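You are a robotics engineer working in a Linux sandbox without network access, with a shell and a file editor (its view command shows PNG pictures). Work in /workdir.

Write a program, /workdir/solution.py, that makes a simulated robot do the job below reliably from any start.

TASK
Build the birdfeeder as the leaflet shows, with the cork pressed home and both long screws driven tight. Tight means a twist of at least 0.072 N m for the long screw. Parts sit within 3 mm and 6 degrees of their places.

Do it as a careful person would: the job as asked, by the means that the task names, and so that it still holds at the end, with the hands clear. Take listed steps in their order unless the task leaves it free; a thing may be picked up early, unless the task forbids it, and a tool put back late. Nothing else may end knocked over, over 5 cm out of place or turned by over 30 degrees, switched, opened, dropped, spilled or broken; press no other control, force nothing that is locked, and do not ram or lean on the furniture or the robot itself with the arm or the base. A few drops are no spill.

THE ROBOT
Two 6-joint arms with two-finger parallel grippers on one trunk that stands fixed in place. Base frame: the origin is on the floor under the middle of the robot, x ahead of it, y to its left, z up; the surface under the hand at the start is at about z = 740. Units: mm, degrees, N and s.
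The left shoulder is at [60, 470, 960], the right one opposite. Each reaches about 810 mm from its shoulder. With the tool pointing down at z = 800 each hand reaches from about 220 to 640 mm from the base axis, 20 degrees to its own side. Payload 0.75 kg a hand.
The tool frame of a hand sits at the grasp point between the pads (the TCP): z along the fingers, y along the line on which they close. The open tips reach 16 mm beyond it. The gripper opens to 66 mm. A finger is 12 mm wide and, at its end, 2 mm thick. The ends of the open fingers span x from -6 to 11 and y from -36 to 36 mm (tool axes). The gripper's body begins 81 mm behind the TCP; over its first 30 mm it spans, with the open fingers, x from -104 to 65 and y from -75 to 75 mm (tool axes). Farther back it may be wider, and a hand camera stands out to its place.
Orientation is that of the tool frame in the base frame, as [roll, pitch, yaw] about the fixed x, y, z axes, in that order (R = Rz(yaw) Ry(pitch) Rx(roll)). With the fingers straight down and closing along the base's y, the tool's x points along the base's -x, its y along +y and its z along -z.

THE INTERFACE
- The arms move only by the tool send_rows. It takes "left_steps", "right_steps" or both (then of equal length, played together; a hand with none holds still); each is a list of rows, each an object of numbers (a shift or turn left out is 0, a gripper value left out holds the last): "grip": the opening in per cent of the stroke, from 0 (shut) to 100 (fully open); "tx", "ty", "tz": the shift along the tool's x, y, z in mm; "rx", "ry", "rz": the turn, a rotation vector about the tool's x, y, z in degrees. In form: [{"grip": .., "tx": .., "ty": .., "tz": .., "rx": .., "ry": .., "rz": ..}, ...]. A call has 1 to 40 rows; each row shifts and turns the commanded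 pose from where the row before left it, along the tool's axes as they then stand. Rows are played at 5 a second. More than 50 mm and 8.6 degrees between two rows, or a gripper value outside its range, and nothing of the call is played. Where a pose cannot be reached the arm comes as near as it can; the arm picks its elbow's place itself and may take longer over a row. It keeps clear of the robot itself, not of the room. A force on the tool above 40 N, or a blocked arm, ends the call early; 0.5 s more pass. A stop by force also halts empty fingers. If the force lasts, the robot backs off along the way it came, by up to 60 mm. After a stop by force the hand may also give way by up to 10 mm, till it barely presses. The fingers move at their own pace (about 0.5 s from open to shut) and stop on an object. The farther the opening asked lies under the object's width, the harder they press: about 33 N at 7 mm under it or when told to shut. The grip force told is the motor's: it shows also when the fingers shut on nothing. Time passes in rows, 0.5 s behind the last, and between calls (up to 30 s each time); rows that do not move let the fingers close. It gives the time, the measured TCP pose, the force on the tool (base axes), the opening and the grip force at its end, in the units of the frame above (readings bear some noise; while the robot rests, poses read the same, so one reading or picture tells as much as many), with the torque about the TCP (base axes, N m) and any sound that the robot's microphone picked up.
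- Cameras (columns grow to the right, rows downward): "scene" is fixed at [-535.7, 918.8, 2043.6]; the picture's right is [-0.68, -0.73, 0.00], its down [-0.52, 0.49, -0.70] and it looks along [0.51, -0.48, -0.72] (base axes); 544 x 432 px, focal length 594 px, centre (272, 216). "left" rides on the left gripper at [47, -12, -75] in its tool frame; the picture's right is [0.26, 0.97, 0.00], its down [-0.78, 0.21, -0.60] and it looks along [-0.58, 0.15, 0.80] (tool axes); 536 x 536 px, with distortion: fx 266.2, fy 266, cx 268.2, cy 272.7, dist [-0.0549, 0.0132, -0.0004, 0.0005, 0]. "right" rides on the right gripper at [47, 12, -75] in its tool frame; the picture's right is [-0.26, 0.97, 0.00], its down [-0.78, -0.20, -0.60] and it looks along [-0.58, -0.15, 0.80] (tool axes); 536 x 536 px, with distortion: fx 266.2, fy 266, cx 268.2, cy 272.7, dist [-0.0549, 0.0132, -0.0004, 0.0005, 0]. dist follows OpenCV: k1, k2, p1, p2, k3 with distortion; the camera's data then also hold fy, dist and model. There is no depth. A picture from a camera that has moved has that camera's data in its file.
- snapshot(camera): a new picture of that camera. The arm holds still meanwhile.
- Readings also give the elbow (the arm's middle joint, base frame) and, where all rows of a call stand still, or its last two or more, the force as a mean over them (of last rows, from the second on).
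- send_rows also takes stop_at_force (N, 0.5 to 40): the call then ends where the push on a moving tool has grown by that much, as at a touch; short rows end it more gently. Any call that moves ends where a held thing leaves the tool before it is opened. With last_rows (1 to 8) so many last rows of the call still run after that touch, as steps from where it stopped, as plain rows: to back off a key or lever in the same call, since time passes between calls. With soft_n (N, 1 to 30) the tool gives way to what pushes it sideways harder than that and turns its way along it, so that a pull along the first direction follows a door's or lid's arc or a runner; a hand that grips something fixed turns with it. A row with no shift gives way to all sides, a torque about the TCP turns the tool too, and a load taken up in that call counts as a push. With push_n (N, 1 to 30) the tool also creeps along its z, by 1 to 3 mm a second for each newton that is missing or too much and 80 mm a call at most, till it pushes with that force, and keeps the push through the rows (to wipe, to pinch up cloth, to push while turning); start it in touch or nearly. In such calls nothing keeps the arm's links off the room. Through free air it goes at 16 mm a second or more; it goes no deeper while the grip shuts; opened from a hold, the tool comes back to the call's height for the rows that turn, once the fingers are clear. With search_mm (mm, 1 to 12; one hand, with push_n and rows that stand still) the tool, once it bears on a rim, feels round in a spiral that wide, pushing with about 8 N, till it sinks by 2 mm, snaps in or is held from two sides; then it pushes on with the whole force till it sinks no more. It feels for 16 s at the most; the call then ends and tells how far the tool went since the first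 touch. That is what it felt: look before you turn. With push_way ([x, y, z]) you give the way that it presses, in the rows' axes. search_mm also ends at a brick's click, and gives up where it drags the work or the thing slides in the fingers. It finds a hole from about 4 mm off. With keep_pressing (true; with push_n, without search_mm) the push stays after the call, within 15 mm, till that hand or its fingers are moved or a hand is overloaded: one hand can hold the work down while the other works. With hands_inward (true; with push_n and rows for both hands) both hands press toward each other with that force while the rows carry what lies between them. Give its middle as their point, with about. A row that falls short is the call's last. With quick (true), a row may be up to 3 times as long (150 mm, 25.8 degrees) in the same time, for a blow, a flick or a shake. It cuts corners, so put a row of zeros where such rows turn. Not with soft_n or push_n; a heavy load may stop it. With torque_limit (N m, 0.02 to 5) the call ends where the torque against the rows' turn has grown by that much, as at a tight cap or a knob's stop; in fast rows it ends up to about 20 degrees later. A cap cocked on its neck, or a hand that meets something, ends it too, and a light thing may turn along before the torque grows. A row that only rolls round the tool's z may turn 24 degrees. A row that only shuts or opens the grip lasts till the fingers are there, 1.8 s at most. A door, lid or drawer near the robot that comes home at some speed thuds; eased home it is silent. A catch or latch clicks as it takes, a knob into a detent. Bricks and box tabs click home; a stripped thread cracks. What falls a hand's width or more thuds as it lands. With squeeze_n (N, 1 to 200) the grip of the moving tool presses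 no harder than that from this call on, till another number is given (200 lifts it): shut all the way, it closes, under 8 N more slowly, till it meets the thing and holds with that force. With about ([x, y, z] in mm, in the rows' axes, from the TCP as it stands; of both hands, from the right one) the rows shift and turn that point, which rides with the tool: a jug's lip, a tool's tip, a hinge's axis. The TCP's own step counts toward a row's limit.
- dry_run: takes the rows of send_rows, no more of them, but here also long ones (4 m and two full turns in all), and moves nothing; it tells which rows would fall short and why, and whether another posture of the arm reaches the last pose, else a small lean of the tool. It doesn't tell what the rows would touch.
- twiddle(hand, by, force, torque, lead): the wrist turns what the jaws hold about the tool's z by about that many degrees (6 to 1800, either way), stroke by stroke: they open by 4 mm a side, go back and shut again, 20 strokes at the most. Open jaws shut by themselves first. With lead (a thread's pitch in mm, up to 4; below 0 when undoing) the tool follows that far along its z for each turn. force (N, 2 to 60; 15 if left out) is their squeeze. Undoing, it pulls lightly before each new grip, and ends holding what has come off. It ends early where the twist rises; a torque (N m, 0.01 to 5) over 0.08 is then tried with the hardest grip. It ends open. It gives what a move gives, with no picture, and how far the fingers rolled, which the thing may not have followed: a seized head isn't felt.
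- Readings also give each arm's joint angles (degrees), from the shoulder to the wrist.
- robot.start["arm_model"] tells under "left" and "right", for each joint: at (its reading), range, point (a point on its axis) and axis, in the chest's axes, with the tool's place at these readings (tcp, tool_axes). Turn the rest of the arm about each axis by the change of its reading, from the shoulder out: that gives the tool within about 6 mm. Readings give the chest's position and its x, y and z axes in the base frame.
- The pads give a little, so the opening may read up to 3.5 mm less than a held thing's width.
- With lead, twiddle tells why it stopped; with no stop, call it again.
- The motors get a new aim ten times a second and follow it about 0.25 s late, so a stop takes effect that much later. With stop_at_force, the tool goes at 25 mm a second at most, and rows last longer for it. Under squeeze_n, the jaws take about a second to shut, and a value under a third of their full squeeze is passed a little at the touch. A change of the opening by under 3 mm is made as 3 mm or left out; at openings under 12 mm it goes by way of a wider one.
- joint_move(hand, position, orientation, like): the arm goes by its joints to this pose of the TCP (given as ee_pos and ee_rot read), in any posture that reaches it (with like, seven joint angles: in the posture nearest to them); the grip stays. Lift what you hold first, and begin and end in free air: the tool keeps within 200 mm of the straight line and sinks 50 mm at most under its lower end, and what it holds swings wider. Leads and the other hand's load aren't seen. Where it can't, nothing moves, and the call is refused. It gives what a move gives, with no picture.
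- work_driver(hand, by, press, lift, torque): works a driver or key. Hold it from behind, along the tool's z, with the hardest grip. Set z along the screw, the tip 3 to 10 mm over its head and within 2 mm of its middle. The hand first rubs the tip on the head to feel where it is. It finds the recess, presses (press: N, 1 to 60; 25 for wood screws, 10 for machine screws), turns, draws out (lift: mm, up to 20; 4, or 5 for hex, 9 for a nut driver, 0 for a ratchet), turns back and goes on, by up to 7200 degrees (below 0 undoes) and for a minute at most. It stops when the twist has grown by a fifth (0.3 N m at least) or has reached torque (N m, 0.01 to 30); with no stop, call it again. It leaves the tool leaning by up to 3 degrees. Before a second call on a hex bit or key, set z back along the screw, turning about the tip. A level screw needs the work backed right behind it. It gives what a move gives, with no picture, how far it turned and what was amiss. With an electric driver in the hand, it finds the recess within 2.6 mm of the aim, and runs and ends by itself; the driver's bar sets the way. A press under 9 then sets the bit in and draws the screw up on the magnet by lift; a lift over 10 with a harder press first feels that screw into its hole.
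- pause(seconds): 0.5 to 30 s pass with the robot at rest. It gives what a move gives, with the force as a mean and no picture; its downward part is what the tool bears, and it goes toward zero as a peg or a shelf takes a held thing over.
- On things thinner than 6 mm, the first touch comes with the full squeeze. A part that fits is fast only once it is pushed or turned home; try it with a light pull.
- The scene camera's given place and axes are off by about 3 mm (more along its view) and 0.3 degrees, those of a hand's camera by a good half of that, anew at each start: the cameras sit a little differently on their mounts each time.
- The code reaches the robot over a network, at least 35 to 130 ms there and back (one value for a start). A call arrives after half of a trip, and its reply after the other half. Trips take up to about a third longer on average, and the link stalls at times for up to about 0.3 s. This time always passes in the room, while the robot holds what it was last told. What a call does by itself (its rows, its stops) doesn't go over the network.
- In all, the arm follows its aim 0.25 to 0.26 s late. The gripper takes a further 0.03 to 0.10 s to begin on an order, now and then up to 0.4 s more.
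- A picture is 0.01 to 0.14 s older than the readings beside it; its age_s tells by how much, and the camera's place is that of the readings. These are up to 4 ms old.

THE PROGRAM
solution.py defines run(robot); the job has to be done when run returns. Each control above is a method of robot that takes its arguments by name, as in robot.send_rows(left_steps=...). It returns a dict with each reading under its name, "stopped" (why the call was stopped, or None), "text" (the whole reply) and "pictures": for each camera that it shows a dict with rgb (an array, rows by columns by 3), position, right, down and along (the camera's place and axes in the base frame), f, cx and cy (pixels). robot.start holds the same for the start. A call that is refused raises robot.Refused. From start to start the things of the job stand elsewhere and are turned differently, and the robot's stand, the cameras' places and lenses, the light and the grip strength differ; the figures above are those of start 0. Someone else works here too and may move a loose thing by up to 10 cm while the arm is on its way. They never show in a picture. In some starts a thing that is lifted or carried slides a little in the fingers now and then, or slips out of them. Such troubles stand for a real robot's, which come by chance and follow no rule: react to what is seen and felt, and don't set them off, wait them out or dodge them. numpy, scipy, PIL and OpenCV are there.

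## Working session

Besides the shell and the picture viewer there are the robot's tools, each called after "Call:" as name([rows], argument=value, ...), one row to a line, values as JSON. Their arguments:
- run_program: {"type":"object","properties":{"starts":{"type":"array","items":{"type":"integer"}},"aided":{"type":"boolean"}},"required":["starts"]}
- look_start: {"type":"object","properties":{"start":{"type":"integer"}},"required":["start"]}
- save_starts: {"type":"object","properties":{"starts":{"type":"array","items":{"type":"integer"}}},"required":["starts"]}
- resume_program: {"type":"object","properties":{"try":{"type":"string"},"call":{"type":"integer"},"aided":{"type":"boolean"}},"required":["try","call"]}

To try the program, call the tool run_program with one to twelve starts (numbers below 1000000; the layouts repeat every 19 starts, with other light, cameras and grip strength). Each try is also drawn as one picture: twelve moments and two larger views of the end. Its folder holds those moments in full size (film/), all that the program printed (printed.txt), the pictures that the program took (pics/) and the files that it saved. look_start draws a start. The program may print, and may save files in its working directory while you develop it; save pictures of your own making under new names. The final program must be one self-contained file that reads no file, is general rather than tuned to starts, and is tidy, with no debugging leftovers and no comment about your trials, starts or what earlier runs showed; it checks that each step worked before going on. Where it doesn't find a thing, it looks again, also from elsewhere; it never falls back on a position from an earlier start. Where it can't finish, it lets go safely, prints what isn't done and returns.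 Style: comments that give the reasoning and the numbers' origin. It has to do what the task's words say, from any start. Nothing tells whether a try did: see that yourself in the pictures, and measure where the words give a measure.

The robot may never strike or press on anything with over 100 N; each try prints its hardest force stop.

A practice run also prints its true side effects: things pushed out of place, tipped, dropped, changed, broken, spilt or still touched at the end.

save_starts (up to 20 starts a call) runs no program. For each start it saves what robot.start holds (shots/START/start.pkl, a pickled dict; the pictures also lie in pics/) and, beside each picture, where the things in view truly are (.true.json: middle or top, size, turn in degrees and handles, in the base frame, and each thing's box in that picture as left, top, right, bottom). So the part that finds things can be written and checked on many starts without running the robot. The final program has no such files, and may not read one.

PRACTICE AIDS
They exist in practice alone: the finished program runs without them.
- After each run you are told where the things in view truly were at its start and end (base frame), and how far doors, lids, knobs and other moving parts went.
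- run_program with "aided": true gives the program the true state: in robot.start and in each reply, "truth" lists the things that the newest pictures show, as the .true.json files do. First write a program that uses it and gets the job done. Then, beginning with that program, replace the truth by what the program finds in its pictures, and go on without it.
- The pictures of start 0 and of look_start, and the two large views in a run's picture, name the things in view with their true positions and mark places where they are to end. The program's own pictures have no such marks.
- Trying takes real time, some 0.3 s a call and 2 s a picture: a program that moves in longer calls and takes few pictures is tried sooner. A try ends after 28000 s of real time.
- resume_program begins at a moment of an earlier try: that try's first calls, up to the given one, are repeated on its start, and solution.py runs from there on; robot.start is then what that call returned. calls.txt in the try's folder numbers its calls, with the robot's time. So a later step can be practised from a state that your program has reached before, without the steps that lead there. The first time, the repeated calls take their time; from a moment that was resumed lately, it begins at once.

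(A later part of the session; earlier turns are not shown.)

```bash
cd /workdir && cat src/i_find.py src/j_survey.py
```

```text
# ----------------------------------------------------------------------------
# Finding things. Edges and colours of several views are laid on level planes over the table: at a
# thing's own height the views agree. Its pattern is then slid and turned over these planes.
# ----------------------------------------------------------------------------
CELL, STOREY = 3.0, 4.0   # mm between the cells, and between the planes


@functools.lru_cache(None)
def pattern(kind, rest):
    """In a resting pose: points of the level edges seen from above with their tangents, points inside the
    thing, and points around it."""
    shape, T, random = kind.shape, kind.rests[rest], np.random.default_rng(0)
    eye = apply(inv(T), (0, 0, 5000))
    rows = shape.edges(eye)
    rows = rows[~shape.hides(eye, rows[:, :3] + unit(eye) + 0.2 * (rows[:, 6:9] + rows[:, 9:12]))]
    points, tangents = apply(T, rows[:, :3]), rows[:, 3:6] @ T[:3, :3].T
    level = random.permutation(np.flatnonzero(np.abs(tangents[:, 2]) < 0.5))[:110]
    cloud = shape.middle + (shape.half + 12) * random.uniform(-1, 1, (40000, 3))
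    placed = apply(T, cloud)
    placed[:, 2] = np.rint(placed[:, 2] / (2 * STOREY)) * 2 * STOREY
    depth = np.where(placed[:, 2] > 0, shape.distance(apply(inv(T), placed)), np.inf)
    return points[level], tangents[level], placed[depth < -1.2][:30], placed[(depth > 7) & (depth < 12)][:30]


class Chart:
    """The evidence of some views for things whose middle lies between the corners low and high. What the
    known solids cover counts as unseen, so that nothing is found twice."""

    def __init__(self, views, low, high, known=(), reach=125.0, blur=2.0):
        self.views, self.blur, self.rim = views, blur, int(reach / CELL)
        self.low = np.array(low, float)
        self.size = 4 * ((np.array(high) - self.low) // (4 * CELL)).astype(int) + 4
        self.corner, self.extent = self.low - self.rim * CELL, self.size + 2 * self.rim
        self.cameras, self.free, self.memory, rows = [view.pose() for view in views], [], {}, []
        for view, T in zip(views, self.cameras):
            blocked = view.blocked.copy()
            for shape, at in known:
                for prism in shape.prisms:
                    points = apply(inv(T) @ at, prism.corners)
                    if points[:, 2].max() > 10:
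                        view.cover(blocked, points)
            self.free.append(1 - blocked.astype(np.float32))
            pixel, ray, onward, clear = view.edgels
            ray, onward = ray @ T[:3, :3].T, onward @ T[:3, :3].T
            use = (ray[:, 2] < -0.25) & (blocked[pixel] == 0)
            run = ray[use, :2] / -ray[use, 2:]
            step = onward[use, :2] / -onward[use, 2:] - run
            angle, length = 2 * np.arctan2(step[:, 1], step[:, 0]), np.linalg.norm(step, axis=1) * clear[use]
            rows.append(np.c_[np.tile(T[:3, 3], (len(run), 1)), run, length * np.cos(angle), length * np.sin(angle)])
        self.edgels = np.vstack(rows)

    @staticmethod
    def trust(drop, run):
        """The weight of a sight that runs so far sideways for each millimetre that it drops."""
        return (drop > 20) * np.minimum(330 / np.maximum(drop, 20), 1.2) ** 2 / (1 + (run ** 2).sum(1)) ** 1.5

    def lay_out(self, images, z):
        """The weighted sum of an image for each view over a plane. Every fourth cell is projected."""
        if ('sights', z) not in self.memory:
            coarse = -(-self.extent // 4)
            grid = self.corner + CELL * (4 * np.stack(np.indices(coarse), -1).reshape(-1, 2) + 1.5)
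            self.memory['sights', z] = sights = []
            for view, T in zip(self.views, self.cameras):
                drop, points = T[2, 3] - TABLE - z, apply(inv(T), np.c_[grid, np.full(len(grid), TABLE + z)])
                weight = self.trust(drop, (grid - T[:2, 3]) / max(drop, 20)) * (points[:, 2] > 10)
                sights.append([part.astype(np.float32).reshape(*coarse, -1) for part in (view.lens.project(points), weight)])
        total = 0
        for image, free, sight in zip(images, self.free, self.memory['sights', z]):
            pixels, weight = (cv2.resize(part, None, fx=4, fy=4) for part in sight)
            total = total + weight * cv2.remap(image * free, pixels, None, cv2.INTER_LINEAR)
        return total[:self.extent[0], :self.extent[1]]

    def plane(self, name, z):
        """'seen': the sum of the views' weights. 'edges': two planes, for the cosine and the sine of twice
        an edge's heading, in which clutter cancels. Any other name: the share of that colour."""
        if (name, z) in self.memory:
            return self.memory[name, z]
        if name == 'seen':
            plane = self.lay_out([1] * len(self.views), z) + 0.12
        elif name == 'edges':
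            eye, run, drop = self.edgels[:, :2], self.edgels[:, 3:5], self.edgels[:, 2] - TABLE - z
            cell = np.rint((eye + run * drop[:, None] - self.corner) / CELL).astype(int)
            inside = ((cell >= 0) & (cell < self.extent)).all(1)
            weight = (self.trust(drop, run) * drop)[inside] * 2.5 * self.blur / CELL ** 2
            sums = [np.bincount(cell[inside] @ (self.extent[1], 1), weight * part, self.extent.prod())
                    for part in self.edgels[inside, 5:].T]
            plane = np.array([cv2.GaussianBlur(part.reshape(self.extent), (0, 0), self.blur / CELL) for part in sums])
            plane /= self.plane('seen', 2 * STOREY * round(z / (2 * STOREY)))
            plane = (plane / np.sqrt(0.3 + (plane ** 2).sum(0))).astype(np.float32)
        else:
            plane = self.lay_out([view.colours[name] for view in self.views], z) / self.plane('seen', z)
        self.memory[name, z] = plane
        return plane

    def scores(self, kind, rest, yaw):
        def add(total, plane, point, share):
            i, j = np.clip(np.rint(point[:2] / CELL).astype(int), -self.rim, self.rim) + self.rim
            cv2.scaleAdd(plane[i:i + self.size[0], j:j + self.size[1]], share, total, total)

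        points, tangents, inside, around = (p @ turn(EZ, yaw).T for p in pattern(kind, rest))
        edge, colour = np.zeros((2, *self.size), np.float32)
        for point, tangent in zip(points, tangents):
            angle = 2 * math.atan2(tangent[1], tangent[0])
            for plane, share in zip(self.plane('edges', STOREY * round(point[2] / STOREY)), (math.cos(angle), math.sin(angle))):
                add(edge, plane, point, share / len(points))
        for cloud, share in ((inside, 1), (around, -0.5)):
            for point in cloud:
                add(colour, self.plane(kind.colour, point[2]), point, share / len(cloud))
        return np.maximum(edge, 0) * np.maximum(colour, 0)

    def places(self, kind, count, yaws=(0, 180)):
        """The likeliest poses, best first, with their scores. The yaw goes in steps of 5 mm at the thing's ends."""
        yaws = np.arange(yaws[0], min(yaws[0] + kind.symmetry, yaws[1]), min(15, 300 / kind.shape.half[:2].max()))
        tries = list(itertools.product(range(len(kind.rests)), yaws))
        best, which = np.zeros(self.size, np.float32), np.zeros(self.size, int)
        for k, (rest, yaw) in enumerate(tries):
            score = self.scores(kind, rest, yaw)
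            which[score > best] = k
            best = np.maximum(best, score)
        peaks = np.argwhere((best == cv2.dilate(best, np.ones((9, 9)))) & (best > 0.005))
        found = []
        for peak in peaks[np.argsort(-best[tuple(peaks.T)])][:count]:
            rest, yaw = tries[which[tuple(peak)]]
            found.append((flat(*self.low + CELL * peak, TABLE, yaw) @ kind.rests[rest], best[tuple(peak)]))
        return found


# ----------------------------------------------------------------------------
# The survey: views from above, which calibrate the arms on the base and cover the table.
# ----------------------------------------------------------------------------
LOW, HIGH = (170, -500), (750, 590)   # the corners of the table's part that is within reach
CELLS = np.array([(x, y, TABLE + 15.0) for x in range(LOW[0] + 10, HIGH[0], 25) for y in range(LOW[1], HIGH[1], 25)])
# Large and plain things first: each hides its own edges from the search for the next.
STOCK = ((LEAFLET, 1), (ROOF, 1), (DRIVER, 1), (DRIVER_BLOCK, 1), (SCREW_BLOCK, 1), (PERCH_RACK, 1), (GABLE, 2), (WEDGE, 1),
         (PANE_RACK, 1), (PERCH, 2), (CORK, 1), (HANGER, 1))


def lying(kind, mm, degrees):
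    """The deviations of a thing that rests on the table; a round one has no yaw to be unsure of."""
    return spread((mm, mm, 0.2), (0.1, 0.1, degrees if kind.symmetry > 15 else 0.1))


class Survey:
    def __init__(self, bench):
        self.bench, self.views, self.base = bench, [], None
        self.seen = np.zeros(len(CELLS))
        self.outlooks = {hand: self.draw_outlooks(hand) for hand in bench.hands}

    def draw_outlooks(self, hand):
        """Viewpoints drawn at random high over the hand's side: joints, how well each cell shows, camera."""
        space, random, found = Space(hand, UNSEEN), np.random.default_rng(1), []
        point = Viewpoint(hand, hand.q, OPENING)
        while len(found) < 400:
            x, y, z, yaw, pitch, roll = random.uniform((200, -20, 1010, -130, -25, -20), (560, 560, 1090, 130, 35, 20))
            point.q = hand.joints_for(pose((x, y * hand.side, z), facing(yaw, pitch, roll)), margin=12)
            if point.q is not None and point.q[4] > 25 and abs(point.q[3]) < 70 and space.room(point.q, OPENING) >= BERTH:
                found.append((point.q, self.quality(point), point.pose()))
        return found

    @staticmethod
    def quality(point):
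        """For each cell: 1 where a millimetre of it covers 0.6 pixels or more."""
        T = point.pose()
        sight = CELLS - T[:3, 3]
        density = point.lens.focal[0] ** 2 * -sight[:, 2] / np.linalg.norm(sight, axis=1) ** 3
        return np.minimum(density / 0.6 ** 2, 1) * point.shows(apply(inv(T), CELLS))

    def view_from(self, hand, merit):
        """Takes a picture from the outlook of most merit for the way there. None is used twice."""
        outlooks = self.outlooks[hand]
        outlooks.sort(key=lambda outlook: merit(*outlook) / (1 + np.abs(outlook[0] - hand.q).max() / 250))
        q = outlooks.pop()[0]
        self.bench.make_way(hand, [q])
        self.bench.travel(hand, q, OPENING)
        self.views.append(self.bench.snap(hand))
        self.seen += self.quality(self.views[-1])
        return self.views[-1]

    def calibrate(self, hand):
        """Four views of the base from unlike postures. Till then the camera may be 6 degrees off, so the
        base is searched for in each picture anew."""
        point, postures = Viewpoint(hand, hand.q, OPENING), []
        middle = np.linalg.norm(CELLS[:, :2] - (460, 20), axis=1) < 200

        def merit(q, cells, camera):
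            if self.base is None:
                return np.minimum(cells, np.maximum(1.2 - self.seen, 0.1))[middle].sum()
            points = apply(inv(camera) @ self.base.T, BASE.shape.wire[::20])
            unlike = min([80] + [np.linalg.norm((q - p) * (1, 1, 1, 1.5, 1.5, 0.5)) for p in postures])
            return point.shows(points).mean() ** 3 / np.linalg.norm(points.mean(0)) * unlike

        for _ in range(9):
            if self.sight_base(self.view_from(hand, merit)):
                postures.append(hand.q)
            if len(postures) == 4:
                return
        raise Trouble(f'the {hand.name} camera did not find the base')

    def sight_base(self, view):
        centre, span = (np.array([460, 20]), 200) if self.base is None else (self.base.T[:2, 3], 110)
        for T, _ in Chart([view], centre - span, centre + span, blur=4).places(BASE, 2):
            guess, doubt = inv(view.pose()) @ T, np.diag(spread(20, 5) ** 2)
            match = view.match(BASE.shape, guess, doubt, search=12)
            if match and match.support > 0.55 and match.length > 600:
                if self.base is None:
                    self.base = self.bench.add(BASE, T, lying(BASE, 30, 10))
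                elif np.linalg.norm((T - self.base.T)[:2, 3]) > 45:
                    self.base.put(None, T, lying(BASE, 30, 10))
                turned = abs(wrap(yaw_of(T) - yaw_of(self.base.T))) > 90
                return self.bench.measure(view, self.base, guess=match.T @ flat(0, 0, 0, 180 * turned))
        return None

    def cover(self, hand, wanted, worth):
        """More views while one brings that many cells nearer to what is wanted of each."""
        def gain(q, cells, camera):
            return np.minimum(cells, np.maximum(wanted - self.seen, 0)).sum()

        while max(gain(*outlook) for outlook in self.outlooks[hand]) > worth:
            view = self.view_from(hand, gain)
            if self.base.parent is None and not self.base.lost:
                self.bench.measure(view, self.base)

    def examine(self, kind, T):
        """The support that the four best views give to a thing near that pose, and the pose that they fit."""
        sights = []
        for view in self.views:
            expected, screens = inv(view.pose()) @ T, self.bench.screens(view)[:-1]
            rows = view.visible(kind.shape, expected, screens, stride=4)
            if len(rows) > 3:
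                sights.append((Edges(view.lens, rows, expected, 4 * kind.shape.step).share.sum(), view, expected, screens))
        shown, due, twist = 1e-6, 100.0, np.zeros(6)
        for _, view, expected, screens in sorted(sights, key=lambda sight: -sight[0])[:4]:
            match = view.match(kind.shape, expected, np.diag(spread((4, 4, 1.5), (0.4, 0.4, 3)) ** 2), screens)
            if match:
                shown, due = shown + match.length, due + match.length / max(match.support, 1e-3)
                twist += match.length * to_twist(inv(expected) @ match.T)
        return shown / due, T @ from_twist(twist / shown * (1, 1, 0, 0, 0, 1))

    def fits_in(self, kind, T):
        """No two things share a place, but for a driver's shaft and the hole in its block."""
        drivers = self.bench.of(DRIVER) if kind is DRIVER_BLOCK else []
        if drivers and np.abs(np.abs(apply(inv(T), drivers[0].pose()[:3, 3])[:2]) - (41.5, 0)).max() > 12:
            return False
        return all(gap(kind.shape, T, thing.shape, thing.pose(), 0) > -3.5
                   for thing in self.bench.things if not thing.lost and thing not in drivers)

    def find(self, kind, count, low=LOW, high=HIGH):
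        """Up to that many poses of things of the kind that are not known yet."""
        known = [(thing.shape, thing.pose()) for thing in self.bench.things if not thing.lost]
        if kind is LEAFLET:
            places = Chart(self.views, (600, -100), (900, 450), known, reach=220).places(kind, 12, (-125, -55))
        else:
            places = Chart(self.views, low, high, known).places(kind, 12)
        turns = (0, 180) if kind is GABLE else (0,)
        rated = []
        for T, score in places:
            # A clear favourite needs no rivals; the leaflet's long edge leaves it free to slide.
            sure = sum(support > 1.5 * kind.least for _, support, _ in rated) >= count
            if score < 0.04 or sure and score < (0.8 if kind is LEAFLET else 0.9) * places[count - 1][1]:
                break
            support, T = max((self.examine(kind, T @ flat(0, 0, 0, yaw)) for yaw in turns), key=lambda fit: fit[0])
            if support > kind.least and self.fits_in(kind, T):
                rated.append((score * support ** 2, support, T))
        found = []
        for merit, support, T in sorted(rated, key=lambda rating: -rating[0]):
            note('find', kind.name, merit / support ** 2, support, T[:3, 3], yaw_of(T))  # DEV
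            if all(gap(kind.shape, T, kind.shape, other, 0) >= 0 and np.linalg.norm((T - other)[:3, 3]) > 10 for other in found):
                found.append(T)
        return found[:count]

    def fill(self, holder):
        """Racks and blocks tell where their contents stand; the close look before a grasp confirms it."""
        add = self.bench.add
        if holder.kind is PANE_RACK:
            for s in SIGNS:
                add(PANE, pose((0, s * 30, 7.8)), spread((2, 0.5, 0.3), (1, 0.1, 0.3)), holder)
        elif holder.kind is SCREW_BLOCK:
            for s in SIGNS:
                add(SCREW, pose((s * 25, 0, 6)), spread(0.5, (0.7, 0.7, 0.1)), holder)
        elif holder.kind is DRIVER_BLOCK:
            driver, = self.bench.of(DRIVER)
            x = math.copysign(41.5, apply(inv(holder.T), driver.T[:3, 3])[0])
            driver.put(holder, pose((x, 0, 18)), spread(1, (0.7, 0.7, 3)))
            add(HAND_DRIVER, pose((-x, 0, 0)), spread(1, 1), holder)

    def take_stock(self):
        """Finds everything; while something is missing the table is covered more densely."""
        bench = self.bench
        bench.park(bench.right)
        for wanted in (1.8, 3.0, 4.2):
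            for hand in bench.hands:
                if wanted < 2:
                    self.calibrate(hand)
                self.cover(hand, wanted * (CELLS[:, 1] > (0 if hand is bench.left else -np.inf)), 25)
                bench.park(hand)
            for kind, count in STOCK:
                if len(bench.of(kind)) < count and (kind is not DRIVER_BLOCK or bench.of(DRIVER)):
                    for T in self.find(kind, count - len(bench.of(kind))):
                        self.fill(bench.add(kind, T, lying(kind, 3, 2)))
            missing = [kind.name for kind, count in STOCK if len(bench.of(kind)) < count]
            if not missing:
                bench.unseen = []
                return
        raise Trouble('not found: ' + ', '.join(missing))

    def find_again(self, thing):
        """Looks for a thing that is not where it was thought to be: around there first, then everywhere."""
        last, bench = thing.pose()[:2, 3], self.bench
        thing.lost, self.views, self.seen = True, [], np.zeros(len(CELLS))
        for reach, wanted in ((170, 1.8), (300, 2.5), (1200, 3.0)):
            near = np.abs(CELLS[:, :2] - last).max(1) < reach
            for hand in sorted(bench.hands, key=lambda hand: -hand.side * last[1]):
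                if hand.held is None:
                    self.cover(hand, wanted * near, 0.08 * min(near.sum(), 300))
            for T in self.find(thing.kind, 1, np.maximum(last - reach, LOW), np.minimum(last + reach, HIGH)):
                thing.put(None, T, lying(thing.kind, 3, 2))
                thing.lost = False
                return
        raise Trouble(f'the {thing.kind.name} is lost')
```

```bash
cd /workdir && cat src/k_plan.py src/l_moves.py
```

```text
# ----------------------------------------------------------------------------
# Plans: which hand takes a thing by which grasp, so that it can also put it in its place.
# ----------------------------------------------------------------------------
HOVER = 22.0   # mm over the entry at which a carried part is first measured
LOOK = 55.0    # mm farther back than just clear, from where a thing is first looked at


class Grasp:
    """T: the tool in the thing's frame as the fingers close; they meet it at the point, `beyond` mm behind
    their ends. held: the same once the pads have squared a flat thing up. size: its width there.
    depth: how far the fingers must draw back to be clear of it."""

    def __init__(self, point, yaw, pitch, roll, size, opening, depth, cost=0.0, beyond=0.0, round_=False):
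        contact = TIP - beyond * EZ
        self.T, self.held = (pose(point, axes) @ pose(-contact)
                             for axes in (facing(yaw, pitch, roll), facing(yaw, pitch, roll * round_)))
        self.contact, self.size, self.opening, self.depth = contact, size, opening, depth / math.cos(pitch * DEG)
        self.cost = cost + (pitch / 28) ** 2 + (roll / (16 if round_ else 6)) ** 2
        self.rough = abs(roll) > 10 and not round_


@functools.lru_cache(None)
def grasps(kind):
    """The fingers' ends are 10 mm wide, so a pitched hand is raised by 5 mm times the pitch's sine."""
    def both(*values):
        return sorted({s * value for value in values for s in SIGNS})

    def sin(degrees):
        return abs(math.sin(degrees * DEG))

    each, around = itertools.product, range(0, 360, 30)
    if kind is BASE:
        walls = [((x, s * 71), 0) for x in (-45, 0, 45) for s in SIGNS] + [((s * 106, y), 90) for y in (-30, 30) for s in SIGNS]
        return [Grasp((*at, 18.5 + 5 * sin(pitch)), yaw + flip, pitch, 0, 8, 22, 18)
                for (at, yaw), flip, pitch in each(walls, (0, 180), both(0, 15, 30))]
    if kind is WEDGE:
        return [Grasp((0, 0, max(6.3, 1.5 + 27.5 * sin(roll)) + 5 * sin(pitch)), yaw, pitch, roll, 40, 52, 34)
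                for yaw, pitch, roll in each((0, 180), both(0, 10, 20, 30, 40), both(0, 4, 8, 18, 26, 32))]
    if kind is PERCH:
        # The lower finger must stay off the table, which leaves less of it beyond the perch's axis.
        return [Grasp((0, 0, 0), yaw, pitch, roll, 12, opening, 18, round_=True,
                      beyond=min(3.5, 5.3 - (opening / 2 + 1.5) * sin(roll) - 5 * sin(pitch)))
                for yaw, pitch, roll in each((0, 180), both(0, 12, 24), both(0, 8, 16, 24)) for opening in [24 - abs(roll) / 4]]
    if kind is GABLE:
        return [Grasp((0, 0, 76), yaw, pitch, roll, 18, 36, 33)
                for yaw, pitch, roll in each((90, 270), both(0, 10, 20, 30), both(0, 5))]
    if kind is PANE:
        return [Grasp((0, 0, 50), yaw, pitch, 0, 3, 20, 27) for yaw, pitch in each((0, 180), both(0, 15, 30))]
    if kind is ROOF:
        return [Grasp((0, 0, 32 + 5 * sin(pitch)), yaw, pitch, roll, 44, 58, 19)
                for yaw, pitch, roll in each((0, 180), both(0, 12, 24, 34), both(0, 4))]
    if kind is CORK:
        return [Grasp((0, 0, 13.5 + 5 * sin(pitch)), yaw, pitch, 0, 34, 50, 19)
                for yaw, pitch in each(around, both(0, 12, 24, 36))]
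    if kind is HANGER:
        # By the ring's faces; or by its rim, which lets the hand lean across the hanger.
        return ([Grasp((0, 0, 39.5 + 5 * sin(pitch)), yaw, pitch, 0, 4.8, 22, 31)
                 for yaw, pitch in each((0, 180), both(0, 12, 24, 36, 45))]
                + [Grasp((0, 0, 49.7), yaw, pitch, 0, 25, 40, 28, cost=3, beyond=7)
                   for yaw, pitch in each((90, 270), both(12, 24, 36, 45))])
    if kind is SCREW:
        # From the side, under the head, so that the pads hold the shaft itself.
        return [Grasp((0, 0, 108), yaw, pitch, 0, 4, 24, 22, cost=-2, beyond=7) for yaw, pitch in each(around, both(40, 55))]
    # The driver, by its pads and with the TCP on its axis, as work_driver asks.
    return [Grasp((0, TIP[0] * s, 142 - TIP[2]), 90 * s, 0, 0, 42, 64, 90) for s in SIGNS]


def likenesses(kind):
    """The turns of a thing that make no difference to it."""
    if kind is PERCH:
        return [pose(axes=turn(EZ, yaw) @ turn(EX, roll)) for yaw in (0, 180) for roll in range(-32, 33, 8)]
    return [flat(0, 0, 0, yaw) for yaw in range(0, 360, max(kind.symmetry, 30))]


class Goal:
    """Where a thing is let go: `short` mm over the pose T, after it has come down by `entry`.
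    seat: that place in the base's frame, if it is one of the feeder's."""

    def __init__(self, T, entry, seat=None, likeness=np.eye(4), short=0.0, cost=0.0):
        self.T, self.entry, self.seat, self.likeness, self.short, self.cost = T, entry, seat, likeness, short, cost


class Planner:
    """For one hand, in the room as it is; the other arm will make way."""

    def __init__(self, bench, hand, thing):
        self.hand, self.thing, self.memory = hand, thing, {}
        self.before, self.after = bench.space(hand, postures=[]), bench.space(hand, [thing], postures=[])

    def strain(self, T):
        """A cost for a stretched arm, which sags, and for a wrist near straight or far rolled, which swings."""
        q = self.hand.joints_for(T)
        if q is None:
            return math.inf
        span = np.linalg.norm(T[:3, 3] - WRIST * T[:3, 2] - self.hand.shoulder)
        return (max(span - 550, 0) / 30) ** 2 + (max(30 - q[4], 0) / 12) ** 2 + (max(abs(q[3]) - 60, 0) / 30) ** 2

    def crowding(self, space, legs):
        """legs: (tool pose or None, opening, load)."""
        cost = 0.0
        for T, width, load in legs:
            q = None if T is None else self.hand.joints_for(T)
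            cost += math.inf if q is None else space.crowding(q, width, load)
            if cost == math.inf:
                break
        return cost

    def taking(self, grasp):
        if grasp not in self.memory:
            hand, T = self.hand, self.thing.pose() @ grasp.T
            self.memory[grasp] = self.crowding(self.before, (
                (T, grasp.opening, ()), (hand.standoff(T, grasp.depth), grasp.opening, ()),
                (hand.standoff(T, grasp.depth + LOOK), OPENING, ()), (shifted(T, self.thing.kind.lift * EZ), grasp.size, ())))
        return self.memory[grasp]

    def placing(self, grasp, held, goal):
        T = shifted(goal.T @ held, goal.short * EZ)
        key = (np.rint(T[:3] * (20, 20, 20, 1)) + 0.0).tobytes()
        if key not in self.memory:
            opening, load = min(grasp.opening, grasp.size + 10), [(self.thing.shape, inv(held))]
            self.memory[key] = self.crowding(self.after, (
                (T, opening, ()), (shifted(goal.T @ held, (goal.entry + HOVER) * EZ), grasp.size, load),
                (self.hand.standoff(T, grasp.depth + 10), opening, ())))
        return self.memory[key]


def plan(bench, thing, goals, limit=40.0):
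    """The hand, grasp and goal of least cost, or None. A thing that is held already keeps its grasp."""
    options, holder = [], thing.parent if thing.parent in bench.hands else None
    for hand in [holder] if holder else bench.hands:
        planner = Planner(bench, hand, thing)
        for grasp in [hand.grasp] if holder else grasps(thing.kind):
            held = inv(thing.T) if holder else grasp.held
            cost = 0 if holder else grasp.cost + planner.strain(thing.pose() @ grasp.T)
            for goal in goals if cost < limit else ():
                if goal.seat is None or not grasp.rough:
                    hover = shifted(goal.T @ held, (goal.entry + HOVER) * EZ)
                    options.append((cost + goal.cost + planner.strain(hover), planner, grasp, held, goal))
    best = None
    for cost, planner, grasp, held, goal in sorted(options, key=lambda option: option[0]):
        if cost >= limit:
            break
        cost += 0 if holder else planner.taking(grasp)
        if cost < limit:
            cost += planner.placing(grasp, held, goal)
        if cost < limit:
            best, limit = (planner.hand, grasp, goal), cost
    if best: note('plan', thing.kind.name, best[0].name, 'cost', float(limit), 'grasp', tw(inv(DOWN_T) @ best[1].T)[3:], 'goal', best[2].T[:3, 3], yaw_of(best[2].T), best[2].short)  # DEV
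    return best


def watch_point(bench, hand, thing, T, anchor, postures):
    """Joint angles from which the other hand's camera best shows the held thing, then at the pose T, against
    the anchor that it goes into; the holding hand will take up the postures. None if there are none."""
    watcher = bench.other(hand)
    space = bench.space(watcher, postures=postures)
    tool = T @ inv(thing.T)
    others = [(t.shape, t.pose()) for t in bench.things
              if t is not thing and t is not anchor and np.linalg.norm((t.pose() - T)[:2, 3]) < 280]
    subjects = [(thing.shape, T), (anchor.shape, anchor.pose())]
    corners = apply(T, thing.shape.corners)
    foot = corners[corners[:, 2] < corners[:, 2].min() + 7]
    moves = np.vstack([np.c_[np.eye(3), -skew(point)] * [[1], [1], [0.5]] for point in foot]) / math.sqrt(len(foot))

    def information(point, gripper):
        back, doubt = inv(point.pose()), 0
        for (shape, at), other in zip(subjects, subjects[::-1]):
            rows = point.visible(shape, back @ at, [(s, back @ To) for s, To in others + gripper + [other]], stride=3)
            weight = np.diag(spread(5, 5) ** -2.0)
            if len(rows) > 3:
                edges = Edges(point.lens, rows, back @ at, 3 * shape.step)
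                weight = weight + edges.J.T @ (edges.weights(0.4)[:, None] * edges.J)
            doubt = doubt + adjoint(at) @ np.linalg.inv(weight) @ adjoint(at).T
        return np.linalg.inv(doubt)

    own = information(Viewpoint(hand, postures[0], hand.width), [])
    point, camera = Viewpoint(watcher, watcher.q, OPENING), watcher.camera_on_hand()
    # The picture is freest some 12 degrees above its middle.
    sight = camera[:3, :3] @ (0, -math.sin(12 * DEG), math.cos(12 * DEG))
    candidates = [watcher.q] + [
        watcher.joints_for(pose(foot.mean(0) + 10 * EZ, facing(yaw, pitch)) @ pose(-distance * sight - camera[:3, 3]), margin=8)
        for yaw, pitch, distance in itertools.product(range(0, 360, 30), (15, 33, 50), (180, 250))]
    best, least = None, math.inf
    for point.q in candidates:
        if point.q is not None and point.q[4] > 15 and space.room(point.q, OPENING, enough=30) >= 30:
            doubt = moves @ np.linalg.inv(own + information(point, [(hand.gripper(), tool)])) @ moves.T
            cost = (math.sqrt(np.trace(doubt)) + 0.15) * (1 + np.abs(point.q - watcher.q).max() / 1000 + 0.15 * (point.q is not watcher.q))
            if cost < least:
                best, least = point.q, cost
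    note('watch', 'own %.2f' % math.sqrt(np.trace(moves @ np.linalg.inv(own) @ moves.T)), 'with', float(least), best is not None and watcher.pose(best)[:3, 3])  # DEV
    return best


# ----------------------------------------------------------------------------
# Handling: taking a thing, carrying it, setting it in and letting go, each step checked by eye.
# ----------------------------------------------------------------------------
def offset(T, wanted):
    """How a pose lies against the wanted one: the shift in the room's axes, and the turn in degrees."""
    return T[:3, 3] - wanted[:3, 3], to_twist(T @ inv(wanted))[3:] / DEG


def misfit(shape, T, wanted):
    """The largest shift of the shape's lowest corners, along each of the room's axes."""
    corners = apply(wanted, shape.corners)
    foot = corners[:, 2] < corners[:, 2].min() + 7
    return np.abs(apply(T, shape.corners[foot]) - corners[foot]).max(0)


class Handling:
    def __init__(self, robot):
        self.bench = Bench(robot)
        self.survey = Survey(self.bench)
        self.belief, self.base = self.bench.belief, None

    def upset(self, thing):
        """The covariance of what may have befallen a thing unnoticed: a slide in the fingers, a tilt in its
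        seat, a nudge on the table."""
        if thing.parent in self.bench.hands:
            return scatter_about(inv(thing.T) @ pose(thing.parent.grasp.contact), spread((3, 0.3, 3), (1.5, 5, 1.5)))
        return np.diag(np.square(lying(thing.kind, 6, 4) if thing.parent is None else spread(2.5, 2)))

    def look(self, hand, *things):
        """One picture. Each thing's supports are measured first; tells whether the last thing was seen."""
        view, done = self.bench.snap(hand), {}

        def measure(thing):
            if thing not in done:
                if isinstance(thing.parent, Thing):
                    measure(thing.parent)
                done[thing] = self.bench.measure(view, thing, self.upset(thing))
            return done[thing]

        return [measure(thing) for thing in things][-1]

    def settle(self, hand, target, tolerance, tries=3):
        """Small moves till the fingers' ends are within the tolerance of where target() has them."""
        for _ in range(tries):
            error = np.linalg.norm(apply(hand.pose(), TIP) - apply(target(), TIP))
            note('  settle', error)  # DEV
            if error < tolerance:
                return
            hand.go(target(), SLOW)

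    def reach_for(self, hand, thing, grasp):
        """Brings the open fingers round the thing. False if it was not where the plan had it."""
        planned = thing.pose() @ grasp.T

        def target():
            return thing.pose() @ grasp.T

        def still_there():
            if not self.look(hand, thing):
                thing.lost = True
            shift, turned = offset(target(), planned)
            return not thing.lost and np.linalg.norm(shift) < 14 and np.linalg.norm(turned) < 9

        postures = [hand.joints_for(T) for T in (hand.standoff(planned, grasp.depth + LOOK), planned)]
        self.bench.make_way(hand, postures)
        self.bench.travel(hand, postures[0], OPENING)
        if not still_there():
            return False
        hand.go(hand.standoff(target(), grasp.depth), width=grasp.opening)
        if not still_there():
            return False
        self.settle(hand, lambda: hand.standoff(target(), grasp.depth), 2.0)
        hand.go(target(), STEADY / 2)
        self.settle(hand, target, 1.2, 2)
        return True

    def close_on(self, hand, thing, grasp):
        """The pads centre the thing and square it up; they read up to 3.5 mm less than its width."""
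        width = hand.open_to(0)
        note('grip', thing.kind.name, width, tw(inv(grasp.T) @ inv(thing.pose()) @ hand.pose()))  # DEV
        if not max(grasp.size - (12 if grasp.rough else 4.5), 0.6) < width < grasp.size + 3:
            hand.open_to(grasp.opening)
            thing.lost = True
            raise Trouble(f'the grasp missed the {thing.kind.name}')
        contact = grasp.held @ pose(grasp.contact)
        thing.pass_to(hand, scatter_about(contact, spread((0.4, 3, 0.4), (6, 0.7, 4))))
        squared = adjoint(inv(contact))
        self.belief.learn(hand, thing, inv(grasp.held), squared.T @ np.diag(spread((30, 0.2, 30), (0.7, 30, 0.4)) ** -2.0) @ squared)
        hand.held, hand.grasp, thing.seat = thing, grasp, None

    def take(self, hand, thing, grasp):
        if self.reach_for(hand, thing, grasp):
            self.close_on(hand, thing, grasp)
            hand.go(shifted(hand.pose(), thing.kind.lift * EZ), STEADY / 2, free=False)
            self.look(hand, thing)

    def let_go(self, hand, parent, deviations):
        """The aim is first taken back to where the hand is, or it would spring forward as it opens."""
        thing, grasp = hand.held, hand.grasp
        hand.play([hand.links(hand.q + hand.lag(hand.q, 0))[0]])
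        thing.pass_to(parent, deviations)
        hand.held = None
        hand.open_to(min(grasp.opening, grasp.size + 10))
        start = hand.pose()
        backs = [hand.standoff(start, grasp.depth + more) for more in (10, 25, 45)]
        hand.go(next((back for back in reversed(backs) if back is not None), None))
        hand.open_to(OPENING)

    def set_down(self, hand, goal):
        """Puts the held thing on the table."""
        thing = hand.held
        postures = [hand.joints_for(shifted(goal.T, height * EZ) @ inv(thing.T)) for height in (HOVER, 0)]
        self.bench.make_way(hand, postures)
        self.bench.travel(hand, postures[0])
        self.look(hand, thing)
        hand.go(shifted(goal.T, -1.5 * EZ) @ inv(thing.T), STEADY / 2, free=False)
        self.let_go(hand, None, spread(1, 1))
        T = thing.pose()
        thing.put(None, flat(*T[:2, 3], TABLE, yaw_of(T)) @ thing.kind.rests[0], lying(thing.kind, 3, 3))
        thing.lost = not self.look(hand, thing)

    def anchors(self, kind):
        """What a part has to agree with: the gables carry panes and roof, the roof the cork, and the screws
        must pass the holes of all."""
        kinds = {PANE: [GABLE], ROOF: [GABLE], CORK: [ROOF], HANGER: [GABLE, ROOF], SCREW: [ROOF, HANGER]}.get(kind, [])
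        return [thing for thing in self.bench.things if thing.kind in kinds and thing.seat is not None]

    def feeder(self, kind):
        """The base's pose as that kind's anchors have it: through their mean places for the two screws."""
        anchors = self.anchors(kind)
        if not anchors:
            return self.base.pose()
        ends = [np.mean([apply(a.pose() @ inv(a.seat), (s * GABLE_X, 0, RIDGE - 18)) for a in anchors
                         if s * a.seat[0, 3] >= 0], 0) for s in SIGNS]
        return flat(*np.mean(ends, 0)[:2], self.base.pose()[2, 3], heading(ends[1] - ends[0]))

    def insert(self, hand, goal):
        """Brings the held part over its seat, aligns it by both hands' cameras and lowers it."""
        bench, thing, watcher = self.bench, hand.held, self.bench.other(hand)
        kind, anchors = thing.kind, self.anchors(thing.kind)

        def place(height):
            return shifted(self.feeder(kind) @ goal.seat @ goal.likeness, height * EZ)

        def tool(height):
            return place(height) @ inv(thing.T)

        def observe():
            seen = [self.look(eye, self.base, *anchors, thing) for eye in eyes]
            note('  off', *offset(thing.pose(), place(0)), 'sd', sds(self.belief.doubt(self.base, thing)))  # DEV
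            if not any(seen):
                raise Trouble(f'the {kind.name} does not show in the hand')

        poses = tool(goal.entry + HOVER), tool(goal.short), hand.standoff(tool(goal.short), hand.grasp.depth + 45)
        postures = [None if T is None else hand.joints_for(T) for T in poses]
        bench.make_way(hand, postures)
        bench.travel(hand, postures[0])
        nearest = min(anchors, key=lambda a: np.linalg.norm((a.pose() - place(0))[:3, 3]), default=self.base)
        q = watch_point(bench, hand, thing, place(goal.entry + 3), nearest, [q for q in postures if q is not None])
        if q is not None and q is not watcher.q:
            bench.travel(watcher, q, OPENING)
        eyes = [hand] if q is None else [hand, watcher]
        observe()
        hand.go(tool(goal.entry + 3), STEADY / 2)
        observe()
        self.lower(hand, goal, place, tool, observe)
        return eyes

    def lower(self, hand, goal, place, tool, observe):
        thing = hand.held

        def height():
            return offset(thing.pose(), place(0))[0][2]

        inside = max(goal.entry - 6, goal.short)
        for attempt in range(4):
            for _ in range(3):
                miss = misfit(thing.shape, thing.pose(), place(height()))
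                note('  miss', miss)  # DEV
                if miss[:2].max() < 0.45:
                    break
                hand.go(tool(goal.entry + 2.5), SLOW)
            hand.go(tool(inside), SLOW, free=False)
            note('  inside', *offset(thing.pose(), place(inside)))  # DEV
            if height() > inside + 2.5:
                self.wiggle(hand, tool(inside), 1.2 + 0.5 * attempt)
                note('  wiggled', *offset(thing.pose(), place(inside)))  # DEV
            if height() < inside + 2.5:
                hand.go(tool(goal.short - 2.5 * (goal.short == 0)), SLOW if inside < 10 else STEADY / 2, free=False)
                self.belief.loosen(self.base.block, lying(BASE, 0.5, 0.3) * (1, 1, 0, 0, 0, 1))
                observe()
                if misfit(thing.shape, thing.pose(), place(goal.short))[2] < 1.5 + goal.short / 5:
                    return
            hand.go(shifted(hand.pose(), (goal.entry + 3 - height()) * EZ), SLOW, free=False)
            observe()
        raise Trouble(f'the {thing.kind.name} does not go in')

    def wiggle(self, hand, centre, radius):
        """Two small circles, the second wider, while the arm's spring presses the part on the rim."""
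        turns = np.linspace(0, 4 * math.pi, 25)
        poses = [shifted(centre, radius * a / (4 * math.pi) * 1.5 * np.array([math.cos(a), math.sin(a), 0])) for a in turns] + [centre]
        path = [hand.joints_for(T, 1.0) for T in poses]
        if all(q is not None for q in path):
            hand.follow(path, 1.5, free=False)

    def seat(self, hand, goal):
        """Sets the held part in, lets go, and looks whether it sits."""
        thing = hand.held
        eyes = self.insert(hand, goal)
        self.let_go(hand, self.base, spread(0.6, 0.5))
        wanted = goal.seat @ goal.likeness
        seen = [self.look(eye, thing) for eye in eyes]
        miss = misfit(thing.shape, thing.T, wanted)
        note('seated?', thing.kind.name, miss, tw(inv(wanted) @ thing.T))  # DEV
        if not any(seen):
            thing.lost = True
        elif miss.max() < 2:
            thing.seat = wanted
```

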